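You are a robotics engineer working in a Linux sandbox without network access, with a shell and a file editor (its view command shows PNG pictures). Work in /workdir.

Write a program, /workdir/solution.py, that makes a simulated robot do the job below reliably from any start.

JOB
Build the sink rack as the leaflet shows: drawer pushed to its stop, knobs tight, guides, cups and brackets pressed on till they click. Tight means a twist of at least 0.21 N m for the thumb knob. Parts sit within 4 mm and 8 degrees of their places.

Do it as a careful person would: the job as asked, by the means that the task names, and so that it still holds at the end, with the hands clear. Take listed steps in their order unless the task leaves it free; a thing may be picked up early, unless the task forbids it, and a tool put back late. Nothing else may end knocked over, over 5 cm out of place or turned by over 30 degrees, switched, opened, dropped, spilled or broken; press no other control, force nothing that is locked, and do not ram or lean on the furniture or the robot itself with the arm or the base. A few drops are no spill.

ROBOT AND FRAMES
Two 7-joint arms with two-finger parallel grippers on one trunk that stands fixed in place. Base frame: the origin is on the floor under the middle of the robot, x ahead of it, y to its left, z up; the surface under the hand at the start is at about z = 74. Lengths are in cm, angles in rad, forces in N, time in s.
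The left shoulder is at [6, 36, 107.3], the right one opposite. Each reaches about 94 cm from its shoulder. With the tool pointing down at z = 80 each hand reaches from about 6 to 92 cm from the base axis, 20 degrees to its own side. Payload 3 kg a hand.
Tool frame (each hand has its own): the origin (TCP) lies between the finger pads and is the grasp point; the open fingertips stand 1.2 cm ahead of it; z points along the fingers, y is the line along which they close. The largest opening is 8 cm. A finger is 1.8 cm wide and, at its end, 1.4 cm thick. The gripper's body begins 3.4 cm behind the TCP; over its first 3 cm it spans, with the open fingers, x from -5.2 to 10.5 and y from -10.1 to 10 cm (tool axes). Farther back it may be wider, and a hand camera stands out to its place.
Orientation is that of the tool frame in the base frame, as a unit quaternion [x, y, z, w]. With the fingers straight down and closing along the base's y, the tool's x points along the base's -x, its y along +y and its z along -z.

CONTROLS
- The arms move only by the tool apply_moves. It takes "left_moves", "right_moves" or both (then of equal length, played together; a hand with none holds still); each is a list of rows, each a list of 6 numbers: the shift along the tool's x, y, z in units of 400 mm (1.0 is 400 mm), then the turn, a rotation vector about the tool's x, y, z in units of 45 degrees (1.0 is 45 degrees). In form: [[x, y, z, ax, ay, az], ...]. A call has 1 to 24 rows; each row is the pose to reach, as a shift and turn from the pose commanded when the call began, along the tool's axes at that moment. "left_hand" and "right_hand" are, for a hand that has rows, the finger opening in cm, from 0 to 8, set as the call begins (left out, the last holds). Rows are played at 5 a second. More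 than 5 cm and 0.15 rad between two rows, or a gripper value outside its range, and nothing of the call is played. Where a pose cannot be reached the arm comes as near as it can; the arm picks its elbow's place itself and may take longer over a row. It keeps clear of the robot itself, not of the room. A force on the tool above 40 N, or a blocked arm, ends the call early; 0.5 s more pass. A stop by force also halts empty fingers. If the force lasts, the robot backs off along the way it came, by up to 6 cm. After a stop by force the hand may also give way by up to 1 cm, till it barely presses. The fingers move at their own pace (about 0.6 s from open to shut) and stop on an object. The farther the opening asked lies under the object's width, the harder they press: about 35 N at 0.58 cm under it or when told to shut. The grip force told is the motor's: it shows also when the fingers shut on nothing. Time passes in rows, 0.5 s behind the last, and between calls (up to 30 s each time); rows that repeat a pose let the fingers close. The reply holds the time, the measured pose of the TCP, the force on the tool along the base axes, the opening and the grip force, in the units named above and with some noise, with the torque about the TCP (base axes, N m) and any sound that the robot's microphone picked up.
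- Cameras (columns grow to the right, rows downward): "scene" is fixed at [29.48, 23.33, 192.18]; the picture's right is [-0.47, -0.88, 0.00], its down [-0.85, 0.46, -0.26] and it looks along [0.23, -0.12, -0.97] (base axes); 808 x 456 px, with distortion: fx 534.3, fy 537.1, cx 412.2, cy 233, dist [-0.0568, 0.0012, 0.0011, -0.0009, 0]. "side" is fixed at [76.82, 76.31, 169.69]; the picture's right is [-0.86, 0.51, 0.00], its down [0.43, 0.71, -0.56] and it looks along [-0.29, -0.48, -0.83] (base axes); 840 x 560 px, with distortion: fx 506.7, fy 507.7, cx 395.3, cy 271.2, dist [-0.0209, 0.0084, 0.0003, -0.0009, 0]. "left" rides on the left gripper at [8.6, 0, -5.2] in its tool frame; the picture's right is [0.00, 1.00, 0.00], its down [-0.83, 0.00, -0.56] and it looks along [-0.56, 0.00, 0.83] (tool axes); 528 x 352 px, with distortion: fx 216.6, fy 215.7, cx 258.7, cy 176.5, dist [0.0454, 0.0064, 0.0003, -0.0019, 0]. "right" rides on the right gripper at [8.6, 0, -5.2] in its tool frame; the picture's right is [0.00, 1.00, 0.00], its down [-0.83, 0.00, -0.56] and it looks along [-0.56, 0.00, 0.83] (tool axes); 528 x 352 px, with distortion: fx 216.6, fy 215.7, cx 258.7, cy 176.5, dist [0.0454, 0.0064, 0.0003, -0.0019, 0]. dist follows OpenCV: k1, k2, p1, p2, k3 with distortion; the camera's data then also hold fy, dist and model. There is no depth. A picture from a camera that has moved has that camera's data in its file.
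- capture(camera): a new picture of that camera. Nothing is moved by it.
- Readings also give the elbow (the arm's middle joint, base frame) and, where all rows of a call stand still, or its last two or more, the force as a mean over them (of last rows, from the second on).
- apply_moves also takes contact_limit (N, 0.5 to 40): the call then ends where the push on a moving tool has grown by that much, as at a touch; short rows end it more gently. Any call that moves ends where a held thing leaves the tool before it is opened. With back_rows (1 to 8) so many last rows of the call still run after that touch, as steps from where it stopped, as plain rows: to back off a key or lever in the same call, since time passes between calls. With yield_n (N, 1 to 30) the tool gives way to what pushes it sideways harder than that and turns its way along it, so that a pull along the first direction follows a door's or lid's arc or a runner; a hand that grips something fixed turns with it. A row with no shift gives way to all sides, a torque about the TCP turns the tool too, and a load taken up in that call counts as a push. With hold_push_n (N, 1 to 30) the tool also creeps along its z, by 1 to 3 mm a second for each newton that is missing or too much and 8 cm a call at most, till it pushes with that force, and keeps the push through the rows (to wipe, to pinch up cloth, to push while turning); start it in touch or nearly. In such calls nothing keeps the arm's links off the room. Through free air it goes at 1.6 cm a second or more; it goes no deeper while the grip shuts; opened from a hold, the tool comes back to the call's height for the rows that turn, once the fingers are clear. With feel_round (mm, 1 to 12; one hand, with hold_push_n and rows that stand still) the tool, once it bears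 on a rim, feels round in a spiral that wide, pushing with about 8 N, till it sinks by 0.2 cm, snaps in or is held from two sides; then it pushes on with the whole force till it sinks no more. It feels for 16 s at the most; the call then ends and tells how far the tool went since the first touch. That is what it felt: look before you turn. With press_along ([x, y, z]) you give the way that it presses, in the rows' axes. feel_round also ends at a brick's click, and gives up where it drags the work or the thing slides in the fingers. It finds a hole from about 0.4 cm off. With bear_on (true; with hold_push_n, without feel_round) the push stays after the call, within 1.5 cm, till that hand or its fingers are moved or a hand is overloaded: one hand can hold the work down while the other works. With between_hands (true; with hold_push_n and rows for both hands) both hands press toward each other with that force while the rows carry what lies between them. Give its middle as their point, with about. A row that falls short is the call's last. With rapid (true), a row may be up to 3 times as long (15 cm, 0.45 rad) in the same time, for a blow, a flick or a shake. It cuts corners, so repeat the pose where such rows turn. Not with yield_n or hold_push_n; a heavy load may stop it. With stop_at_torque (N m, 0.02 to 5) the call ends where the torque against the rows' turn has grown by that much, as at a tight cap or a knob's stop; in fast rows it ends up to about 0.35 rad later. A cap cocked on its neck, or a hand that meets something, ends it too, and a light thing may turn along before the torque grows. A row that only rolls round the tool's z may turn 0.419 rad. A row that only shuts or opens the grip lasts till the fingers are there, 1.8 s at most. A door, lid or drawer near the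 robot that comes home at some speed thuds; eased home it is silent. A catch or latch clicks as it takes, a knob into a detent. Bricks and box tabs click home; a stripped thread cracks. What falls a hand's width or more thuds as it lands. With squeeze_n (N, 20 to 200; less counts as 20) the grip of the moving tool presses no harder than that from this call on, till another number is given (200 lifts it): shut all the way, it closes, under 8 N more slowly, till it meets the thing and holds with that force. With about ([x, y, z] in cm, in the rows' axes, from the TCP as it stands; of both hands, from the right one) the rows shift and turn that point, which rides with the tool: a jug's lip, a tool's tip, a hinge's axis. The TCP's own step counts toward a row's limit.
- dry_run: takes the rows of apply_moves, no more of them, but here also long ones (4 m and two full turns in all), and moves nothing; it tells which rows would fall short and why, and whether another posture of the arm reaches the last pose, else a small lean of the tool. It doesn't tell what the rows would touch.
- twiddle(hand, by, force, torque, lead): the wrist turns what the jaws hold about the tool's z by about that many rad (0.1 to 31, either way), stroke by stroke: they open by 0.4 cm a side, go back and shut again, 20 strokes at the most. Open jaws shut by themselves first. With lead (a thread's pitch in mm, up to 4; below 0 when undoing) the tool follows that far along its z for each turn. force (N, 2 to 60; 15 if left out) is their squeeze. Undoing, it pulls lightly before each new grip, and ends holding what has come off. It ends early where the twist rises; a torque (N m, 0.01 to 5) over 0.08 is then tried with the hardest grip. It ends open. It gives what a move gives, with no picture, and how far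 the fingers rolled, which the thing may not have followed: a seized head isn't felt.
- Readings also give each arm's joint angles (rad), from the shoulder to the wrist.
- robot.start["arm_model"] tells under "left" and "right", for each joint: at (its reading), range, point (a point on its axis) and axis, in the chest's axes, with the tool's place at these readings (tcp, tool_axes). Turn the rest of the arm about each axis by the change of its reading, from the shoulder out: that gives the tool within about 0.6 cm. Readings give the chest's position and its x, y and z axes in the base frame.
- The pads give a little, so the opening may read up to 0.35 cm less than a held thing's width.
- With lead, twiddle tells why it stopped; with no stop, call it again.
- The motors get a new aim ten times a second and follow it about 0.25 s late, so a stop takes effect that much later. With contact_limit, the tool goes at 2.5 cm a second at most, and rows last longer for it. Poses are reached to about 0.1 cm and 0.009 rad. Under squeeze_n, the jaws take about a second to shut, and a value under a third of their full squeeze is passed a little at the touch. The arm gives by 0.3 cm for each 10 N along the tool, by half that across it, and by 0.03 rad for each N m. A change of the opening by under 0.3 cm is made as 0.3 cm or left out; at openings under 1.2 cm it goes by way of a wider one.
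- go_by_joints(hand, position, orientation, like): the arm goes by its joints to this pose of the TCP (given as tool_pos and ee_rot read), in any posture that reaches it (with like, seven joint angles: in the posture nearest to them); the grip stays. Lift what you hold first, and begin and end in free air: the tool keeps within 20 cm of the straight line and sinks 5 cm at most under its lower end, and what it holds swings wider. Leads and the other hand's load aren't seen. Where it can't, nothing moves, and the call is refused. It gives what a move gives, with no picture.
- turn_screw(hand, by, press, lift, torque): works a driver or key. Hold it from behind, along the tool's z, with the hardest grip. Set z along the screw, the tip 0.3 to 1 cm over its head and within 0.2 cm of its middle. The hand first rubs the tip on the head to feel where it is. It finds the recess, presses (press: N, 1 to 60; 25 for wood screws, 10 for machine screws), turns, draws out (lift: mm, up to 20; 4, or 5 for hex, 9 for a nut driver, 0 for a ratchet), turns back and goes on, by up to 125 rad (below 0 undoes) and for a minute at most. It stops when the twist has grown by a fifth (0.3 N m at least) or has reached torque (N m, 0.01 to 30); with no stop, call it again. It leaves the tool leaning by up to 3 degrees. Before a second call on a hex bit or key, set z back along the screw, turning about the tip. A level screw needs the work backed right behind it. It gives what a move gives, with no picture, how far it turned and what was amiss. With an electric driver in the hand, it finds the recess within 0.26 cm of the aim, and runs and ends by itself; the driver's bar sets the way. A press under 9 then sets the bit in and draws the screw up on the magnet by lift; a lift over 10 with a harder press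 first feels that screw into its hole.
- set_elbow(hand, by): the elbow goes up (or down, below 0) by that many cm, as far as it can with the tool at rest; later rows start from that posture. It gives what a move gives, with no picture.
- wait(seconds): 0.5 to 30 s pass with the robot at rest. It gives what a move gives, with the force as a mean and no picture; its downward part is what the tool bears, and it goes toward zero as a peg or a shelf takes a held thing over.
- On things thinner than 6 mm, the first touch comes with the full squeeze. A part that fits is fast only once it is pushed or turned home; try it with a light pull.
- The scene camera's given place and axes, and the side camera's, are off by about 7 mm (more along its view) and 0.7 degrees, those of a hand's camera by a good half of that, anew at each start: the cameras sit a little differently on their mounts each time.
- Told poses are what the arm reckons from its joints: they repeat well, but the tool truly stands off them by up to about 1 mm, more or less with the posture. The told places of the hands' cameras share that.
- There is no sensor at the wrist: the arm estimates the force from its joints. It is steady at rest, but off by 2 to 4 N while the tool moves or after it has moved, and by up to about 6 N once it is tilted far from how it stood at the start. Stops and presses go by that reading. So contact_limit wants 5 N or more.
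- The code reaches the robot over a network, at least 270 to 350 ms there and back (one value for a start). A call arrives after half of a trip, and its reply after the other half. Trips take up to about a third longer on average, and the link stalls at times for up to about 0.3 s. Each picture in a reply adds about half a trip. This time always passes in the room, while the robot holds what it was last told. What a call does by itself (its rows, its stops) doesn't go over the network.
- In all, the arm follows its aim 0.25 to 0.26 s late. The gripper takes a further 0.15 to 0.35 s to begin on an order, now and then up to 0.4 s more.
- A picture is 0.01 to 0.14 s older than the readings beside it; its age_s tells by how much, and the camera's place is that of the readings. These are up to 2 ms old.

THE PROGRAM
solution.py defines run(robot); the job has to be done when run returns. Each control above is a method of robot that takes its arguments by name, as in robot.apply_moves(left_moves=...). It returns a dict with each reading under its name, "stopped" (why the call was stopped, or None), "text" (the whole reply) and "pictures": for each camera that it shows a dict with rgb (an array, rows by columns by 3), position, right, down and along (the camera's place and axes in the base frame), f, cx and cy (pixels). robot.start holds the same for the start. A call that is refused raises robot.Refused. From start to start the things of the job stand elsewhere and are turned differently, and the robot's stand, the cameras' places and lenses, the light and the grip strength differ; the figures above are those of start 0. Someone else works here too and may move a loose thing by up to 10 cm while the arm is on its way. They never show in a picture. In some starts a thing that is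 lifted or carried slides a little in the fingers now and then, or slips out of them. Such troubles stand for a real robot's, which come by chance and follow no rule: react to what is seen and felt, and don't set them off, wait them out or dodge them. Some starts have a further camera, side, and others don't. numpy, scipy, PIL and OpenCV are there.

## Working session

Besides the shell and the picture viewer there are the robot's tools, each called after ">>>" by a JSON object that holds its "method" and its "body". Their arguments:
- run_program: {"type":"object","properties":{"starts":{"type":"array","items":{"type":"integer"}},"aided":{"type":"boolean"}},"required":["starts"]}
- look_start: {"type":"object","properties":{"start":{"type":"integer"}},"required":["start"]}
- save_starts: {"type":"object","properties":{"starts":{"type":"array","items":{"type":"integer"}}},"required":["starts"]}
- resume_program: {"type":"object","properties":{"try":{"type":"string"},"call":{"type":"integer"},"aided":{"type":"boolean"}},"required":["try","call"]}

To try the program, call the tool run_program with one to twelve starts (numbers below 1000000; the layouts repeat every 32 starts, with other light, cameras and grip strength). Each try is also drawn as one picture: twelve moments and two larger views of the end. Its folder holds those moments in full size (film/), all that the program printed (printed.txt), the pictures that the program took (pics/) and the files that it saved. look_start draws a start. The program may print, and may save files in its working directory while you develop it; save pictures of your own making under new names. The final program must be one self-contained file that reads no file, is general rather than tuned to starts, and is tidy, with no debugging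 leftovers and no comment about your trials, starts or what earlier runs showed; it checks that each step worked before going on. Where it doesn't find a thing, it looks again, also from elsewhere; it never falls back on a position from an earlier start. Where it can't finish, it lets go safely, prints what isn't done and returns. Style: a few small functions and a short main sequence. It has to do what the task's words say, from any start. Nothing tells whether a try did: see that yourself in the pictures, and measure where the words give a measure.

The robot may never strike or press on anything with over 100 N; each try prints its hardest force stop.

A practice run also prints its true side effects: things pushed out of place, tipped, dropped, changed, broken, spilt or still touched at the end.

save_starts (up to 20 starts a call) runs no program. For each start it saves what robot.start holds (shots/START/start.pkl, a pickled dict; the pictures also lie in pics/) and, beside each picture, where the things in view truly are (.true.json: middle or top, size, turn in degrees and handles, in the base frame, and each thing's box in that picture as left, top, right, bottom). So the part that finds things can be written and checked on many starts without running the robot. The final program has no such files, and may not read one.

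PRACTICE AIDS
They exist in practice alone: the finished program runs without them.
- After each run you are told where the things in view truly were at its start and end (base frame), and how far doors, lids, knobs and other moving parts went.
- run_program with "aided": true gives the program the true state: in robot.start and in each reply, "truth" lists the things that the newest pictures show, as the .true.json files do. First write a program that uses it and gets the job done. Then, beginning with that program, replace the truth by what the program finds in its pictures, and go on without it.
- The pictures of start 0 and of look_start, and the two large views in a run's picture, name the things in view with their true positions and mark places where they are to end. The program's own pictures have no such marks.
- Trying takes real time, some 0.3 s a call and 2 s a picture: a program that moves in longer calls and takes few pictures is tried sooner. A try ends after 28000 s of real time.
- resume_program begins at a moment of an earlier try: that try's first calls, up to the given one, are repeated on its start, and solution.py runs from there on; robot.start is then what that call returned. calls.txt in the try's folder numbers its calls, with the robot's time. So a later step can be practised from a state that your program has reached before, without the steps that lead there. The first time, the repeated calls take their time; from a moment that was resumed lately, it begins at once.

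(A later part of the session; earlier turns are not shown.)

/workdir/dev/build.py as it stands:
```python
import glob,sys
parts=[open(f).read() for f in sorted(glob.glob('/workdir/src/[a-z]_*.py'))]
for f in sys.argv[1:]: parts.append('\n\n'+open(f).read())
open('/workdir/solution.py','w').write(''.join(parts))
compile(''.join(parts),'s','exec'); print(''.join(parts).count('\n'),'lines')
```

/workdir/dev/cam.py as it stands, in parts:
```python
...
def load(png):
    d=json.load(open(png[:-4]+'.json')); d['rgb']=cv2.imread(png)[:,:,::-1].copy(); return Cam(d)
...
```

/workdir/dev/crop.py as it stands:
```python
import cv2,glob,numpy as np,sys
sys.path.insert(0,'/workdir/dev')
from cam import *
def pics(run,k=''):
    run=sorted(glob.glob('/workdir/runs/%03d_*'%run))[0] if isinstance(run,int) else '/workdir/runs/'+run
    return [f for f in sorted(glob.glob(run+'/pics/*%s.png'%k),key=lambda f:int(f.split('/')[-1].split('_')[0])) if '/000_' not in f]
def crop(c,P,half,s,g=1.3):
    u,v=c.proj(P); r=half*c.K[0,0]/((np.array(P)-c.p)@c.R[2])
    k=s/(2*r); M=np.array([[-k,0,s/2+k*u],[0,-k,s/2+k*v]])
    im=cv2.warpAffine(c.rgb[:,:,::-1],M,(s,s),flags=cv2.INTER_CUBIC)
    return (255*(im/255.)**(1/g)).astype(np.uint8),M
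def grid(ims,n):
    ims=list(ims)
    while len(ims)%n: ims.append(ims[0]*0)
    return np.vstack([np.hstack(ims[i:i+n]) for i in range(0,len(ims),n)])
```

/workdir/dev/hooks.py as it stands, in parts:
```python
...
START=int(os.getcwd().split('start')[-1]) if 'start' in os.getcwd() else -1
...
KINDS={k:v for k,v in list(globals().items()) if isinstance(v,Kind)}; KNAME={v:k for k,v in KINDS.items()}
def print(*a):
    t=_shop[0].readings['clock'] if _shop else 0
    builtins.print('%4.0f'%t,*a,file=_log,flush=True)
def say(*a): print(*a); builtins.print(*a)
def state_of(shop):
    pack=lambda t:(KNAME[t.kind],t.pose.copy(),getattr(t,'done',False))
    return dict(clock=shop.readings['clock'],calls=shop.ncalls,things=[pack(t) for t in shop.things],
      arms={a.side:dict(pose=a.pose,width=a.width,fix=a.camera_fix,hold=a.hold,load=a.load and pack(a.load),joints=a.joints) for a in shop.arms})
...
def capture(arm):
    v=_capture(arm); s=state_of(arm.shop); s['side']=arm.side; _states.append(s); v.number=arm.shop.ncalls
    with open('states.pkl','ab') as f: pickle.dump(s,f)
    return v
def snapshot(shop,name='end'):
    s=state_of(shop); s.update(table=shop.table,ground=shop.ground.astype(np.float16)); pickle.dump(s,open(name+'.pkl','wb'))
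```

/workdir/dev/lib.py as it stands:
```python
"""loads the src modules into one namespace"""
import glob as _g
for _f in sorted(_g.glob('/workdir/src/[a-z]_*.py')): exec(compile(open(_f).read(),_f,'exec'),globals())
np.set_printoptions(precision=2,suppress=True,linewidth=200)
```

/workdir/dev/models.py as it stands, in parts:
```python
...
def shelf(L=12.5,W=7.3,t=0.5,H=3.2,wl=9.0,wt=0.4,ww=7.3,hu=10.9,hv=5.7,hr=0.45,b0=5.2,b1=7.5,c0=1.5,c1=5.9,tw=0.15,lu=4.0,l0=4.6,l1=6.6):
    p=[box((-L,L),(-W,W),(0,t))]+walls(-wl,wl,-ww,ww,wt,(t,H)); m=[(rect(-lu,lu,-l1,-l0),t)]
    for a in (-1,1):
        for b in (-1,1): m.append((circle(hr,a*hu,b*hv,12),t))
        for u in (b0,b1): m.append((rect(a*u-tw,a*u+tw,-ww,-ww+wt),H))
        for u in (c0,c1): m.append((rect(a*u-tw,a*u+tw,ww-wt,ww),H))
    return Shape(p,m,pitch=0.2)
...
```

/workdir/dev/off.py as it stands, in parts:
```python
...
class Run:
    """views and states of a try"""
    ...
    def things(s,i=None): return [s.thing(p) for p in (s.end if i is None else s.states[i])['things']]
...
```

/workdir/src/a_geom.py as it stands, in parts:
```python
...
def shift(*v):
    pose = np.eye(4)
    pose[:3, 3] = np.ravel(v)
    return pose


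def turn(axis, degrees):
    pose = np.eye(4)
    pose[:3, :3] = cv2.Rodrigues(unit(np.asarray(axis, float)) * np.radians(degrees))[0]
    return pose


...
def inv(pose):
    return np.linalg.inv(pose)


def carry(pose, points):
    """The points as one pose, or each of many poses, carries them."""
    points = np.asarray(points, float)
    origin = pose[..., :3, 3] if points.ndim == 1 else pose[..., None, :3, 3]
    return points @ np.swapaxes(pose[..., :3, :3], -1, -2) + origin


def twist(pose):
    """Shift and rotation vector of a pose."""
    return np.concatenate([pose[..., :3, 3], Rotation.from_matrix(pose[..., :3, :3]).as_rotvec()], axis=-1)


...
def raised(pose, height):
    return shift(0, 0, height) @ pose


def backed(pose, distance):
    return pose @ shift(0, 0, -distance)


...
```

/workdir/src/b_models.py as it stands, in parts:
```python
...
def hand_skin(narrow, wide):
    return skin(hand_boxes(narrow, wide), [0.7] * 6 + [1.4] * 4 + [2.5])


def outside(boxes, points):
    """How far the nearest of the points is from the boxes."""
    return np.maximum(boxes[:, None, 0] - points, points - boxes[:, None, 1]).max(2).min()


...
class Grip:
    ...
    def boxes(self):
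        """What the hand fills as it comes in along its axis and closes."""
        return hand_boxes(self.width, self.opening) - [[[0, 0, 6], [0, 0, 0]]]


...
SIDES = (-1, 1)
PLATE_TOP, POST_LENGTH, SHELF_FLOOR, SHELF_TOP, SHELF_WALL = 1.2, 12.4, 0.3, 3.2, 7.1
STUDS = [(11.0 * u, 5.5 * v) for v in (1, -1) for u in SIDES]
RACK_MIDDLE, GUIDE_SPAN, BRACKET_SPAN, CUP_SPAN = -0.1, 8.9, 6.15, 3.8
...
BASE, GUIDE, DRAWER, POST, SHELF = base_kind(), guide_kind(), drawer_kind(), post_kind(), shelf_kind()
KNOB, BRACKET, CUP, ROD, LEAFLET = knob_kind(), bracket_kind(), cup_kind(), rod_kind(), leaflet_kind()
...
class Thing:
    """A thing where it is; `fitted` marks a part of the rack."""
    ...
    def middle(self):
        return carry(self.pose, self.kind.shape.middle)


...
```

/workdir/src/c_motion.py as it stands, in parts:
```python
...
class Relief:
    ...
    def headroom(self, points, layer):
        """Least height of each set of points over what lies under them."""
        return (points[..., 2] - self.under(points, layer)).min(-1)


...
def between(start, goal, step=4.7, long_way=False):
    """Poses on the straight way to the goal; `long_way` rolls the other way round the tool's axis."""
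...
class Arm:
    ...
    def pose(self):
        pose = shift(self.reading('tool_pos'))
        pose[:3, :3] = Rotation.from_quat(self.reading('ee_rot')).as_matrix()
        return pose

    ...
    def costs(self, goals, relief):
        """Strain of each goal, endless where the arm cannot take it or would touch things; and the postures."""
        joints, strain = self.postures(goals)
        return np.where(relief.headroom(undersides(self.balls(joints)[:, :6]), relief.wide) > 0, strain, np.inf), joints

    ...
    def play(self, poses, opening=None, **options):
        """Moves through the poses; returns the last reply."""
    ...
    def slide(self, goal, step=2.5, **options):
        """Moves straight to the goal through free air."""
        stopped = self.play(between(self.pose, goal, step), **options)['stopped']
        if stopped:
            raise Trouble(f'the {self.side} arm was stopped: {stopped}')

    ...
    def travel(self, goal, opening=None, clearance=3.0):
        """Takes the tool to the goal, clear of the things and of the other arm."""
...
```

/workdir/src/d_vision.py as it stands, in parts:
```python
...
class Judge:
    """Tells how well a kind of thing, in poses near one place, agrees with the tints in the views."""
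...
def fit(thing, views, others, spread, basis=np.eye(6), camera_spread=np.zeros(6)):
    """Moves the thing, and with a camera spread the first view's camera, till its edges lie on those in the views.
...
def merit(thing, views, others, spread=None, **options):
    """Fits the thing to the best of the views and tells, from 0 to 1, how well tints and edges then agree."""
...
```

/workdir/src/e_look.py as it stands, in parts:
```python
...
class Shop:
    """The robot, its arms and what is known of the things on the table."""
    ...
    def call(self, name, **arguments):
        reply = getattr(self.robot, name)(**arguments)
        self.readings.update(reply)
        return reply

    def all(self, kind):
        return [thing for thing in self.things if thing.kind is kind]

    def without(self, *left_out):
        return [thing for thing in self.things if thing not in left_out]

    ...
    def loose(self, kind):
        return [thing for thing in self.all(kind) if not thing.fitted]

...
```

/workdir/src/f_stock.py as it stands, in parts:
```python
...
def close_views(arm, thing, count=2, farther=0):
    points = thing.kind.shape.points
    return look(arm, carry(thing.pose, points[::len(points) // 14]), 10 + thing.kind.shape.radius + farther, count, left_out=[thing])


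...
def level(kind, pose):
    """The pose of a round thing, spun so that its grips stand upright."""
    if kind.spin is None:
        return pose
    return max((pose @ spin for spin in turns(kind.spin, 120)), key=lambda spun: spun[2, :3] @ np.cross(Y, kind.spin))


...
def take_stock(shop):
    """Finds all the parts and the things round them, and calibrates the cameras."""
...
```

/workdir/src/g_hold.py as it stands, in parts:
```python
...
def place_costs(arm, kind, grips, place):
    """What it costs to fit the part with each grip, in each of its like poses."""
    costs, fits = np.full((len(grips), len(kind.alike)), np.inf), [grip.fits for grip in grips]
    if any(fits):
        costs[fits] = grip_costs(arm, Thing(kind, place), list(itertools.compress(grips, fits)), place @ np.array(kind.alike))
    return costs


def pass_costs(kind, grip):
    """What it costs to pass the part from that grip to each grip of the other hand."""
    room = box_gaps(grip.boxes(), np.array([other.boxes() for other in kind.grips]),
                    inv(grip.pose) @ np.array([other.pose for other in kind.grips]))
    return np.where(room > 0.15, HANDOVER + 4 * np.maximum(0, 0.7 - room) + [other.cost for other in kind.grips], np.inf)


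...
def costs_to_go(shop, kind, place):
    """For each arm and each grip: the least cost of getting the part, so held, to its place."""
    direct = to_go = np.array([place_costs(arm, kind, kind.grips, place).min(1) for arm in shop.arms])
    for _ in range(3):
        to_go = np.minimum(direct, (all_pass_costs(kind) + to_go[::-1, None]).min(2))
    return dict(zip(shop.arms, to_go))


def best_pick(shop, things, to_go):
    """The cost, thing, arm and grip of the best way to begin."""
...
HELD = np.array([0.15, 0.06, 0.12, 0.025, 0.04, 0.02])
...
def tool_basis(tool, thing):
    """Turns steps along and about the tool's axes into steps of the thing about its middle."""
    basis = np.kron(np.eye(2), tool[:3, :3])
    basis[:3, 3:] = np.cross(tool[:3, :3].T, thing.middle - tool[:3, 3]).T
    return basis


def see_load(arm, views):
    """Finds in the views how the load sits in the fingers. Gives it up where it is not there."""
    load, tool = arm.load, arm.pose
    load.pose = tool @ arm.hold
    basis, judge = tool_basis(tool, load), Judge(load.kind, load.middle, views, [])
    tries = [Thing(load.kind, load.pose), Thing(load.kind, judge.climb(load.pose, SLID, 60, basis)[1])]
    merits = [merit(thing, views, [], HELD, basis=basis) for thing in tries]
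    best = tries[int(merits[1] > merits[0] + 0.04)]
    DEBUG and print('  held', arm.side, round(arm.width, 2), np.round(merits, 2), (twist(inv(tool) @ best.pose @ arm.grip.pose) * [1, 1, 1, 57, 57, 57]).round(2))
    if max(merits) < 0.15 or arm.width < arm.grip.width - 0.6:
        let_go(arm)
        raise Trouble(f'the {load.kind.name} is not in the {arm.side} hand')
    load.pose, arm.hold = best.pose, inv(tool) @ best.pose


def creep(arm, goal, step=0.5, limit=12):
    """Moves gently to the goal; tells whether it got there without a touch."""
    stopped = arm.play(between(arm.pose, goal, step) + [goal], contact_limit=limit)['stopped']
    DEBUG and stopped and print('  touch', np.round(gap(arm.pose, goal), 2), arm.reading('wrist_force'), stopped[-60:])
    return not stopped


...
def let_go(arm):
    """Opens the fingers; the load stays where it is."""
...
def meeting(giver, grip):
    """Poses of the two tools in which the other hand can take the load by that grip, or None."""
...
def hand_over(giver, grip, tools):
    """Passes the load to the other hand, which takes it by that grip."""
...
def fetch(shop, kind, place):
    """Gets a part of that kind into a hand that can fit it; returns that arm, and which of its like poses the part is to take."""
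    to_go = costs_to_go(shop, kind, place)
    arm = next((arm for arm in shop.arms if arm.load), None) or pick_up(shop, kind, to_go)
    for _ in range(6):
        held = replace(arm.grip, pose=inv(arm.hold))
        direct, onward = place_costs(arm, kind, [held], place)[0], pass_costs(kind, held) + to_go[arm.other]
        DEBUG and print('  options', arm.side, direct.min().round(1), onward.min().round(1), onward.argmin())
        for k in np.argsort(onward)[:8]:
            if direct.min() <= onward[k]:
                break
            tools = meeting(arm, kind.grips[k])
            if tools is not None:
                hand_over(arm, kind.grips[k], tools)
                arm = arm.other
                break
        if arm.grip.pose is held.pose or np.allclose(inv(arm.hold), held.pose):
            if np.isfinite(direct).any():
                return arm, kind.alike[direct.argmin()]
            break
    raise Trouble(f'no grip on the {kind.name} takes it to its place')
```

```bash
cd /workdir; python - <<'E'
def sub(f,a,b,n=1):
    s=open(f).read(); assert a in s,(f,a); open(f,'w').write(s.replace(a,b,n))
sub('src/g_hold.py','''    basis, judge = tool_basis(tool, load), Judge(load.kind, load.middle, views, [])
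''','''    basis, judge = tool_basis(tool, load), Judge(load.kind, load.middle, views, arm.shop.things)
''')
sub('src/g_hold.py','merit(thing, views, [], HELD, basis=basis)','merit(thing, views, arm.shop.things, HELD, basis=basis)')
sub('src/g_hold.py','''    load.pose, arm.hold = best.pose, inv(tool) @ best.pose
''','''    load.pose, arm.hold = best.pose, inv(tool) @ best.pose
    for view in views:
        view.hands.append(best)
''')
sub('src/g_hold.py','''        for k in np.argsort(onward)[:8]:
            if direct.min() <= onward[k]:
                break
            tools = meeting(arm, kind.grips[k])
            if tools is not None:
                hand_over(arm, kind.grips[k], tools)
                arm = arm.other
                break
        if arm.grip.pose is held.pose or np.allclose(inv(arm.hold), held.pose):
            if np.isfinite(direct).any():
                return arm, kind.alike[direct.argmin()]
            break
''','''        better = (kind.grips[k] for k in np.argsort(onward)[:8] if onward[k] < direct.min())
        grip, tools = next(((grip, tools) for grip in better if (tools := meeting(arm, grip)) is not None), (None, None))
        if grip:
            hand_over(arm, grip, tools)
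            arm = arm.other
        elif np.isfinite(direct).any():
            return arm, kind.alike[direct.argmin()]
        else:
            break
''')
E
cat > src/h_fit.py <<'E'


# ------------------------------------------------------------------ fitting the parts

@dataclass
class Step:
    """One part and its `place` on the base or the shelf. It goes in by `depth`, comes down `aside` (along its y)
    from its place, and is pressed with `force`."""
    kind: Kind
    carrier: Kind
    place: np.ndarray
    depth: float
    force: float
    aside: float = 0.0


STEPS = [Step(GUIDE, BASE, shift(u * GUIDE_SPAN, RACK_MIDDLE, PLATE_TOP), 0.8, 28) for u in SIDES]
STEPS += [Step(DRAWER, BASE, shift(0, 1.04, PLATE_TOP), 2.0, 0, -0.9)]
STEPS += [Step(POST, BASE, shift(u, v + RACK_MIDDLE, PLATE_TOP), 2.6, 12) for u, v in STUDS]
STEPS += [Step(SHELF, BASE, shift(0, RACK_MIDDLE, PLATE_TOP + POST_LENGTH), 1.7, 0)]
STEPS += [Step(KNOB, SHELF, shift(u, v, SHELF_FLOOR), 1.4, 6) for u, v in STUDS]
STEPS += [Step(BRACKET, SHELF, shift(u * (BRACKET_SPAN - 0.12), -SHELF_WALL, SHELF_TOP) @ turn(Z, 180), 1.3, 28, 0.5) for u in SIDES]
STEPS += [Step(CUP, SHELF, shift(u * CUP_SPAN, SHELF_WALL, SHELF_TOP), 1.3, 28, 0.7) for u in SIDES]
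STEPS += [Step(ROD, SHELF, shift(0, -SHELF_WALL - 2.75, SHELF_TOP - 1.32), 1.5, 0)]


def place_of(shop, step):
    return shop.all(step.carrier)[0].pose @ step.place


def see_rack(shop, step, views):
    """Corrects the pose of the whole rack by what the views show of the part that carries this step's."""
    carrier = shop.all(step.carrier)[0]
    before = carrier.pose
    agreement = fit(carrier, views, shop.without(carrier), np.array([0.3, 0.3, 0.08, 0.003, 0.003, 0.015]))
    DEBUG and print('  rack', round(agreement, 2), (twist(inv(before @ step.place) @ carrier.pose @ step.place) * [1, 1, 1, 57, 57, 57]).round(2))
    for thing in shop.without(carrier):
        if thing.fitted:
            thing.pose = carrier.pose @ inv(before) @ thing.pose


def line_up(arm, step, same):
    """Brings the load over its place, looking on the way; returns the tool's pose when the load is home."""
    def tool(height, aside):
        return place_of(arm.shop, step) @ shift(0, aside, height) @ same @ inv(arm.hold)

    views = []
    arm.travel(tool(step.depth + 4.5, step.aside))
    for height, aside in ((1.0, step.aside), (0.3, min(0, step.aside))):
        views.append(capture(arm))
        see_load(arm, views[-1:])
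        see_rack(arm.shop, step, views)
        arm.play(between(arm.pose, tool(step.depth + height, aside), 0.7) + [tool(step.depth + height, aside)], contact_limit=10)
    DEBUG and capture(arm)
    return tool(0, min(0, step.aside))


def press(arm, force, rows=12, **options):
    """Pushes straight down with that force."""
    reply = arm.play([arm.pose] * rows, hold_push_n=force, press_along=(-arm.pose[2, :3]).tolist(), **options)
    DEBUG and print('  press', force, options, reply['text'])
    return reply


def seat(arm, step, same):
    """Lowers the load into its place, feels for the way in where it catches, and presses it home."""
    home = line_up(arm, step, same)
    creep(arm, raised(home, -0.1), 0.2, 7)
    DEBUG and print('  lowered', (arm.pose - home)[:3, 3].round(2))
    if (arm.pose - home)[2, 3] > step.depth - 0.35 and step.kind is not KNOB:
        press(arm, 10, 4, feel_round=4)
        DEBUG and print('  felt', (arm.pose - home)[:3, 3].round(2))
    if step.force:
        press(arm, step.force)
        DEBUG and print('  pressed', (arm.pose - home)[:3, 3].round(2))
    if step.kind is DRAWER:
        creep(arm, shift(place_of(arm.shop, step)[:3, 1] * (0.1 - step.aside)) @ raised(home, 0.03), 0.2, 8)
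    DEBUG and capture(arm)
    thing = arm.load
    let_go(arm)
    thing.fitted = True
    if step.kind is KNOB:
        tighten(arm, thing)
    arm.slide(backed(arm.pose, 3), 0.8)
    arm.slide(backed(arm.pose, 3))
    return thing


def tighten(arm, knob):
    arm.slide(raised(arm.pose, 0.7), 0.4)
    for _ in range(3):
        reply = arm.shop.call('twiddle', hand=arm.side, by=25, force=20, torque=0.28, lead=1.0)
        DEBUG and print('  twiddle', reply['text'])
        if reply['stopped']:
            break


def mount(shop, step):
    arm, same = fetch(shop, step.kind, place_of(shop, step))
    thing = seat(arm, step, same)
    views = [capture(arm)] + close_views(arm, thing, 1)
    see_rack(shop, step, views)
    worth = merit(thing, views, shop.without(thing))
    DEBUG and print('check', step.kind.name, round(worth, 2), (twist(inv(place_of(shop, step) @ same) @ thing.pose) * [1, 1, 1, 57, 57, 57]).round(2))
E
cat >> dev/hooks.py <<'E'
class _P(pickle.Pickler):
    def persistent_id(s,o):
        if isinstance(o,Kind): return ('k',KNAME[o]) if o in KNAME else ('h',0)
        if isinstance(o,Thing): return None
        if _shop and o is _shop[0].robot: return ('r',0)
def checkpoint(shop,name):
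    if not any(a.load for a in shop.arms) or 1:
        shop.call('wait',seconds=0.5)
    d=dict(state_of(shop),table=shop.table,ground=shop.ground.astype(np.float16),fitted=[t.fitted for t in shop.things],
           start={k:v for k,v in shop.first.items() if k!='pictures'},grips={a.side:a.load and a.load.kind.grips.index(a.grip) for a in shop.arms},
           extra={k:getattr(shop,k) for k in getattr(shop,'KEEP',())})
    pickle.dump(d,open('cp_%s.pkl'%name,'wb')); print('CHECKPOINT',name,shop.ncalls)
def restore(robot):
    import json
    if 'arm_model' in robot.start and robot.start['clock']<1: shop=Shop(robot); shop.first=robot.start; return shop,None
    import glob
    cps=[(f,pickle.load(open(f,'rb'))) for f in glob.glob('/workdir/runs/*_start%d/cp_*.pkl'%START)]
    f,d=min(cps,key=lambda c:abs(c[1]['clock']-robot.start['clock'])+np.abs(c[1]['arms']['left']['joints']-robot.start['left_joint angles']).sum()*20+np.abs(c[1]['arms']['right']['joints']-robot.start['right_joint angles']).sum()*20)
    class R: start=d['start']
    shop=Shop(R); shop.robot=robot; shop.first=d['start']; shop.readings.update(robot.start); shop.ncalls=d['calls']
    mk=lambda p:Thing(KINDS[p[0]],p[1])
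    shop.things=[mk(p) for p in d['things']]
    for t,k in zip(shop.things,d['fitted']): t.fitted=k
    for a in shop.arms:
        s=d['arms'][a.side]; a.camera_fix,a.hold=s['fix'],s['hold']
        if s['load']: a.load=mk(s['load']); a.grip=a.load.kind.grips[d['grips'][a.side]]
    shop.table,shop.ground,shop.known=d['table'],d['ground'].astype(np.float32),True
    shop.__dict__.update(d.get('extra',{}))
    say('resumed',f,d['clock'],robot.start['clock']); return shop,f.split('cp_')[-1][:-4]
E
python - <<'E'
s=open('/workdir/dev/hooks.py').read()
i=s.index('class _P'); j=s.index('def checkpoint'); s=s[:i]+s[j:]
s=s.replace("getattr(t,'done',False)","t.fitted")
open('/workdir/dev/hooks.py','w').write(s)
E
cat > dev/m_try.py <<'E'
def run(robot):
    shop,name=restore(robot); t=time.process_time()
    try:
        if name is None: take_stock(shop); name='0'
        for k in range(int(name),LAST):
            checkpoint(shop,k)
            for attempt in range(2):
                try: mount(shop,STEPS[k]); break
                except Trouble as e: say(k,e)
            else: break
        checkpoint(shop,k+1)
    except Exception: say(traceback.format_exc())
    snapshot(shop); say('cpu',round(time.process_time()-t))
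LAST=8
E
python dev/build.py dev/hooks.py dev/m_try.py
cat > dev/t7.py <<'E'
from off import *
import sys
class R: start=pickle.load(open('/workdir/shots/0/start.pkl','rb'))
r=Run(12,0); shop=Shop(R); shop.things=r.things(); shop.known=True; shop.table=r.end['table']; shop.ground=r.end['ground'].astype(np.float32)
DEBUG=1
for t in shop.things: t.pose=level(t.kind,t.pose)
for step in STEPS:
    t=time.time(); place=place_of(shop,step); tg=costs_to_go(shop,step.kind,place); t1=time.time()
    c,thing,arm,grip=best_pick(shop,shop.loose(step.kind),tg)
    print(step.kind.name,len(step.kind.grips),[v.min().round(1) for v in tg.values()],round(c,1),thing.middle.round(),arm.side,(thing.pose@grip.pose)[:3,2],round(t1-t,2),round(time.time()-t1,2))
    shop.things.remove(thing); arm.load,arm.grip,arm.hold=thing,grip,inv(grip.pose)
    for _ in range(4):
        d,o=place_costs(arm,step.kind,[arm.grip],place)[0],pass_costs(step.kind,arm.grip)+tg[arm.other]
        if d.min()<=o.min(): break
        g=step.kind.grips[o.argmin()]; t=time.time(); m=meeting(arm,g); print('     ->',g.pose[:3,3],g.pose[:3,2],g.pose[:3,1],round(time.time()-t,2))
        arm.load=None; arm=arm.other; arm.load,arm.grip,arm.hold=thing,g,inv(g.pose)
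    arm.load=None; thing.pose=place; thing.fitted=True; shop.things.append(thing)
E
cd dev; python t7.py
```

```text
1731 lines
guide 102 [np.float64(0.0), np.float64(0.4)] inf [ 38. -32.  74.] left [-0.9  -0.36 -0.24] 0.29 0.04
guide 102 [np.float64(inf), np.float64(inf)] inf [67. -0. 75.] left [-0.22 -0.88 -0.41] 0.05 0.02
drawer 40 [np.float64(0.0), np.float64(0.2)] 0.6 [64. -9. 77.] right [ 0. -0. -1.] 0.31 0.28
post 68 [np.float64(0.0), np.float64(1.0)] 0.0 [50. 51. 82.] left [ 0.01 -0.   -1.  ] 0.45 0.56
post 68 [np.float64(0.0), np.float64(0.0)] 0.0 [50. 58. 82.] left [ 0.  0. -1.] 0.36 0.43
post 68 [np.float64(0.0), np.float64(0.0)] 0.0 [50. 45. 82.] left [-0.  0. -1.] 0.43 0.31
post 68 [np.float64(0.0), np.float64(0.0)] 0.0 [50. 39. 82.] left [-0.02  0.03 -1.  ] 0.49 0.16
shelf 36 [np.float64(0.0), np.float64(0.0)] 0.0 [62. 48. 76.] left [-0. -0. -1.] 0.35 0.24
knob 128 [np.float64(0.0), np.float64(3.0)] 7.2 [62. 65. 75.] left [ 0.02  0.01 -1.  ] 0.51 0.18
     -> [0.  0.  0.4] [0. 0. 1.] [0. 1. 0.] 0.17
     -> [0.  0.  3.5] [ 0.  0. -1.] [0. 1. 0.] 0.09
knob 128 [np.float64(0.0), np.float64(0.0)] 6.4 [46. 59. 76.] left [ 0.02  0.06 -1.  ] 0.08 0.12
     -> [0.  0.  3.5] [ 0.  0. -1.] [0. 1. 0.] 0.15
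knob 128 [np.float64(0.0), np.float64(0.0)] 10.3 [43. 55. 76.] left [-0.12  0.25 -0.96] 0.08 0.08
     -> [0.  0.  0.4] [0. 0. 1.] [-0. -1.  0.] 0.15
     -> [0.  0.  3.5] [ 0.  0. -1.] [0. 1. 0.] 0.09
knob 128 [np.float64(0.0), np.float64(0.0)] inf [39. 39. 76.] left [ 0.88 -0.45  0.18] 0.09 0.03
bracket 82 [np.float64(1.4), np.float64(1.4)] 12.3 [ 73. -29.  75.] right [-0.19 -0.43 -0.88] 0.21 0.06
     -> [0.   0.   1.29] [-0.5   0.   -0.87] [ 0. -1. -0.] 0.16
bracket 82 [np.float64(1.4), np.float64(1.4)] inf [49. -3. 75.] left [ 0.76 -0.65  0.  ] 0.07 0.02
     -> [ 0.    2.1  -1.95] [0. 0. 1.] [1. 0. 0.] 0.09
     -> [0. 0. 1.] [ 0.  0. -1.] [ 0. -1.  0.] 0.09
cup 66 [np.float64(1.4), np.float64(1.8)] 5.1 [ 50. -10.  77.] right [ 0.17 -0.   -0.99] 0.18 0.08
     -> [0.  0.  0.6] [ 0.  0. -1.] [0. 1. 0.] 0.15
cup 66 [np.float64(1.4), np.float64(1.4)] inf [73.  8. 77.] left [ 0.1   0.98 -0.16] 0.09 0.02
rod 128 [np.float64(inf), np.float64(inf)] inf [ 42. -13.  76.] left [0.01 0.01 1.  ] 0.37 0.06
```

```bash
cd /workdir/dev; cat > why.py <<'E'
def why(shop,thing,grips=None,arms=None):
    relief=shop.relief(thing); grips=grips or thing.kind.grips
    pts=[(o,carry(o.pose,o.kind.shape.points)) for o in shop.without(thing)]
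    for k,g in enumerate(grips):
        tool=thing.pose@g.pose
        if tool[2,2]>-0.3: continue
        over=relief.headroom(carry(tool,hand_skin(g.width,g.opening)),relief.top)
        room,o=min(((outside(g.boxes(),carry(inv(tool),p)),o.kind.name) for o,p in pts))
        print(k,g.pose[:3,3],tool[:3,2],'w',g.width,'over %.2f room %.2f'%(over,room),o,[np.r_[a.costs(np.array([tool,backed(tool,6)]),relief)[0]].round(1) for a in shop.arms])
E
cat > t8.py <<'E'
from off import *
exec(open('why.py').read())
class R: start=pickle.load(open('/workdir/shots/0/start.pkl','rb'))
r=Run(12,0); shop=Shop(R); shop.things=r.things(); shop.known=True; shop.table=r.end['table']; shop.ground=r.end['ground'].astype(np.float32)
for t in shop.things: t.pose=level(t.kind,t.pose)
for t in shop.things: print(t.kind.name,t.middle,t.pose[:3,2],carry(t.pose,t.kind.shape.corners)[:,2].min().round(2))
for t in shop.all(GUIDE)[:1]+shop.all(KNOB)[1:2]+shop.all(BRACKET)[:1]: print(t.kind.name,t.middle); why(shop,t)
E
python t8.py | cut -c1-150 | awk 'NR<22 || NR%2==0'
```

```text
base [57.7  16.53 76.09] [-0.  0.  1.] 74.19
drawer [64.42 -9.   77.31] [-0.  0.  1.] 74.26
shelf [62.23 47.97 76.2 ] [0. 0. 1.] 74.57
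post [50.28 44.83 82.45] [ 0. -0.  1.] 75.42
post [50.28 38.5  82.24] [ 0.02 -0.03  1.  ] 75.18
post [50.19 57.63 81.58] [-0. -0.  1.] 74.55
post [50.24 51.23 82.31] [-0.01  0.    1.  ] 75.27
tray [ 55.24 -13.01  75.46] [ 0. -0.  1.] 73.82
tray [55.48 48.39 74.93] [0. 0. 1.] 73.88
leaflet [88.46 17.05 87.67] [-0.87 -0.05  0.49] 74.21
cup [ 50.3  -10.25  76.77] [0.99 0.03 0.17] 74.27
cup [73.21  8.02 76.52] [-0.1  -0.98  0.16] 74.03
rod [ 42.09 -12.92  75.6 ] [-0.01 -0.01 -1.  ] 74.83
bracket [49.12 -3.47 75.18] [-0.76  0.65 -0.  ] 74.37
bracket [ 73.37 -28.81  74.77] [0.45 0.89 0.03] 73.84
knob [62.19 65.38 75.43] [0.58 0.82 0.02] 74.04
knob [38.72 38.55 75.84] [-0.88  0.45 -0.18] 74.12
knob [42.92 54.75 75.78] [ 0.43 -0.9  -0.02] 74.35
knob [45.95 59.42 75.85] [-0.08 -0.99 -0.06] 74.34
guide [ 38.48 -31.91  74.42] [0.9  0.36 0.24] 73.78
guide [67.39 -0.44 74.92] [0.22 0.88 0.41] 73.24
guide [ 38.48 -31.91  74.42]
33 [-0.85  1.1   1.  ] [ 0.22  0.08 -0.97] w 2 over -0.57 room 1.88 tray [array([0., 0.]), array([inf, inf])]
37 [-1.04  1.1   1.  ] [ 0.12  0.32 -0.94] w 2 over -0.56 room 1.47 tray [array([0.9, inf]), array([2.5, 1.5])]
41 [-1.14  1.1   1.  ] [ 0.01  0.54 -0.84] w 2 over -0.81 room 1.78 tray [array([inf, inf]), array([1.2, 0.9])]
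45 [-1.04  1.1   1.  ] [ 0.31 -0.16 -0.94] w 2 over -0.57 room 1.86 tray [array([0., 0.]), array([1.6, 2. ])]
49 [-1.14  1.1   1.  ] [ 0.38 -0.39 -0.84] w 2 over -0.57 room 1.70 tray [array([inf, inf]), array([1.3, 1.6])]
53 [-0.85  0.    1.  ] [ 0.22  0.08 -0.97] w 2 over -0.56 room 2.44 tray [array([0., 0.]), array([inf, inf])]
57 [-1.04  0.    1.  ] [ 0.12  0.32 -0.94] w 2 over -0.56 room 2.19 tray [array([inf, inf]), array([2.5, 1.4])]
61 [-1.14  0.    1.  ] [ 0.01  0.54 -0.84] w 2 over -0.81 room 2.34 tray [array([inf, inf]), array([1.1, 0.8])]
65 [-1.04  0.    1.  ] [ 0.31 -0.16 -0.94] w 2 over -0.56 room 2.69 tray [array([0., 0.]), array([1.6, 2.1])]
69 [-1.14  0.    1.  ] [ 0.38 -0.39 -0.84] w 2 over -0.56 room 1.69 tray [array([1.5, 1.6]), array([1.3, 1.7])]
73 [-0.85 -1.1   1.  ] [ 0.22  0.08 -0.97] w 2 over -0.56 room 3.06 tray [array([0., 0.]), array([inf, inf])]
77 [-1.04 -1.1   1.  ] [ 0.12  0.32 -0.94] w 2 over -0.55 room 2.88 tray [array([inf, inf]), array([2.4, 1.3])]
81 [-1.14 -1.1   1.  ] [ 0.01  0.54 -0.84] w 2 over -0.80 room 2.90 tray [array([inf, inf]), array([1. , 0.7])]
85 [-1.04 -1.1   1.  ] [ 0.31 -0.16 -0.94] w 2 over -0.56 room 2.83 tray [array([0., 0.]), array([1.7, 2.1])]
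89 [-1.14 -1.1   1.  ] [ 0.38 -0.39 -0.84] w 2 over -0.56 room 1.60 tray [array([1.3, 1.4]), array([1.3, 1.7])]
8 [0.25 0.   3.1 ] [ 0.16 -0.1  -0.98] w 2.8 over -0.27 room -0.23 tray [array([inf, 2.4]), array([inf, inf])]
15 [ 0.18 -0.18  3.1 ] [ 0.43  0.56 -0.71] w 2.8 over -4.06 room 0.86 tray [array([2.1, 2.3]), array([inf, inf])]
17 [0.18 0.18 3.1 ] [-0.21 -0.7  -0.68] w 2.8 over -8.78 room -1.67 knob [array([0.2, 0.1]), array([inf, inf])]
24 [0.44 0.   3.1 ] [-0.08  0.02 -1.  ] w 2.8 over -0.23 room -0.10 tray [array([1.8, 1.2]), array([inf, inf])]
31 [ 0.31 -0.31  3.1 ] [ 0.19  0.66 -0.73] w 2.8 over -3.35 room 0.93 tray [array([1. , 1.2]), array([inf, inf])]
33 [0.31 0.31 3.1 ] [-0.43 -0.56 -0.71] w 2.8 over -8.91 room -2.01 post [array([0.2, 0.3]), array([inf, inf])]
40 [0.54 0.   3.1 ] [-0.3   0.14 -0.94] w 2.8 over -0.30 room -0.14 post [array([0.3, 0.3]), array([inf, inf])]
47 [ 0.38 -0.38  3.1 ] [-0.06  0.71 -0.7 ] w 2.8 over -3.89 room 0.30 tray [array([0.5, 0.4]), array([1. , 1.2])]
49 [0.38 0.38 3.1 ] [-0.62 -0.38 -0.68] w 2.8 over -13.46 room -4.00 post [array([0.8, 0.9]), array([inf, inf])]
56 [0.44 0.   3.1 ] [ 0.38 -0.21 -0.9 ] w 2.8 over -0.17 room -0.05 tray [array([inf, inf]), array([inf, inf])]
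63 [ 0.31 -0.31  3.1 ] [ 0.65  0.42 -0.63] w 2.8 over -4.62 room 0.69 tray [array([inf, inf]), array([inf, 2.4])]
65 [0.31 0.31 3.1 ] [ 0.02 -0.79 -0.61] w 2.8 over -5.86 room -2.72 tray [array([0.3, 0.2]), array([inf, inf])]
72 [0.54 0.   3.1 ] [ 0.57 -0.31 -0.76] w 2.8 over -1.94 room -0.05 tray [array([inf, inf]), array([inf, inf])]
79 [ 0.38 -0.38  3.1 ] [ 0.81  0.26 -0.52] w 2.8 over -5.30 room 0.72 tray [array([inf, inf]), array([1.3, inf])]
81 [0.38 0.38 3.1 ] [ 0.25 -0.83 -0.5 ] w 2.8 over -5.59 room -3.13 tray [array([0.5, 0.4]), array([inf, inf])]
88 [0.25 0.   1.05] [ 0.16 -0.1  -0.98] w 1.6 over -0.10 room -0.07 tray [array([inf, 2.2]), array([inf, inf])]
95 [ 0.18 -0.18  1.05] [ 0.43  0.56 -0.71] w 1.6 over -3.68 room -0.56 tray [array([1.7, 1.9]), array([inf, inf])]
97 [0.18 0.18 1.05] [-0.21 -0.7  -0.68] w 1.6 over -10.95 room -2.59 post [array([0.2, 0.1]), array([inf, inf])]
104 [0.44 0.   1.05] [-0.08  0.02 -1.  ] w 1.6 over 0.21 room 0.20 tray [array([1.3, 0.9]), array([inf, inf])]
111 [ 0.31 -0.31  1.05] [ 0.19  0.66 -0.73] w 1.6 over -2.97 room -0.50 tray [array([0.9, 0.9]), array([inf, inf])]
113 [0.31 0.31 1.05] [-0.43 -0.56 -0.71] w 1.6 over -15.06 room -2.75 post [array([0.3, 0.4]), array([inf, inf])]
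bracket [49.12 -3.47 75.18]
9 [0.   0.   1.29] [ 0.69 -0.53 -0.49] w 1.1 over -6.45 room -1.04 tray [array([inf, inf]), array([1.3, 1.4])]
57 [-0.75  0.    0.8 ] [ 0.07  0.07 -1.  ] w 1.1 over -0.65 room -0.45 cup [array([0., 0.]), array([0.2, 0. ])]
59 [-0.94  0.    0.8 ] [ 0.26 -0.1  -0.96] w 1.1 over 0.05 room 0.10 tray [array([1.2, 0.7]), array([0.7, 1. ])]
61 [-0.94  0.    0.8 ] [-0.13  0.24 -0.96] w 1.1 over -1.41 room -0.99 cup [array([0., 0.]), array([0.1, 0.1])]
63 [-1.04  0.    0.8 ] [-0.32  0.39 -0.86] w 1.1 over -3.11 room -1.60 cup [array([0., 0.]), array([0.1, 0.1])]
65 [-0.9  1.6 -0.8] [ 0.07  0.07 -1.  ] w 4.3 over -2.80 room -0.62 cup [array([0., 0.]), array([0.3, 0. ])]
67 [-1.09  1.6  -0.8 ] [ 0.26 -0.1  -0.96] w 4.3 over -3.86 room -0.11 cup [array([0.9, 0.5]), array([0.7, 1. ])]
69 [-1.19  1.6  -0.8 ] [ 0.44 -0.27 -0.86] w 4.3 over -3.43 room 0.05 cup [array([inf, inf]), array([1.6, inf])]
71 [-1.09  1.6  -0.8 ] [-0.13  0.24 -0.96] w 4.3 over -2.90 room -1.03 cup [array([0., 0.]), array([0.1, 0.1])]
73 [-1.19  1.6  -0.8 ] [-0.32  0.39 -0.86] w 4.3 over -3.10 room -1.63 cup [array([0., 0.]), array([0.1, 0.1])]
75 [-0.75  1.8  -1.4 ] [ 0.07  0.07 -1.  ] w 2 over -3.10 room -1.37 drawer [array([0., 0.]), array([0.6, 0.4])]
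77 [-0.94  1.8  -1.4 ] [-0.1  -0.13 -0.99] w 2 over -1.85 room -1.60 drawer [array([0., 0.]), array([0.2, 0.2])]
79 [-1.04  1.8  -1.4 ] [-0.27 -0.32 -0.91] w 2 over -2.67 room -1.97 drawer [array([0.1, 0.1]), array([0.1, 0.1])]
81 [-0.94  1.8  -1.4 ] [ 0.23  0.26 -0.94] w 2 over -3.20 room -1.56 cup [array([0.1, 0.1]), array([inf, inf])]
```

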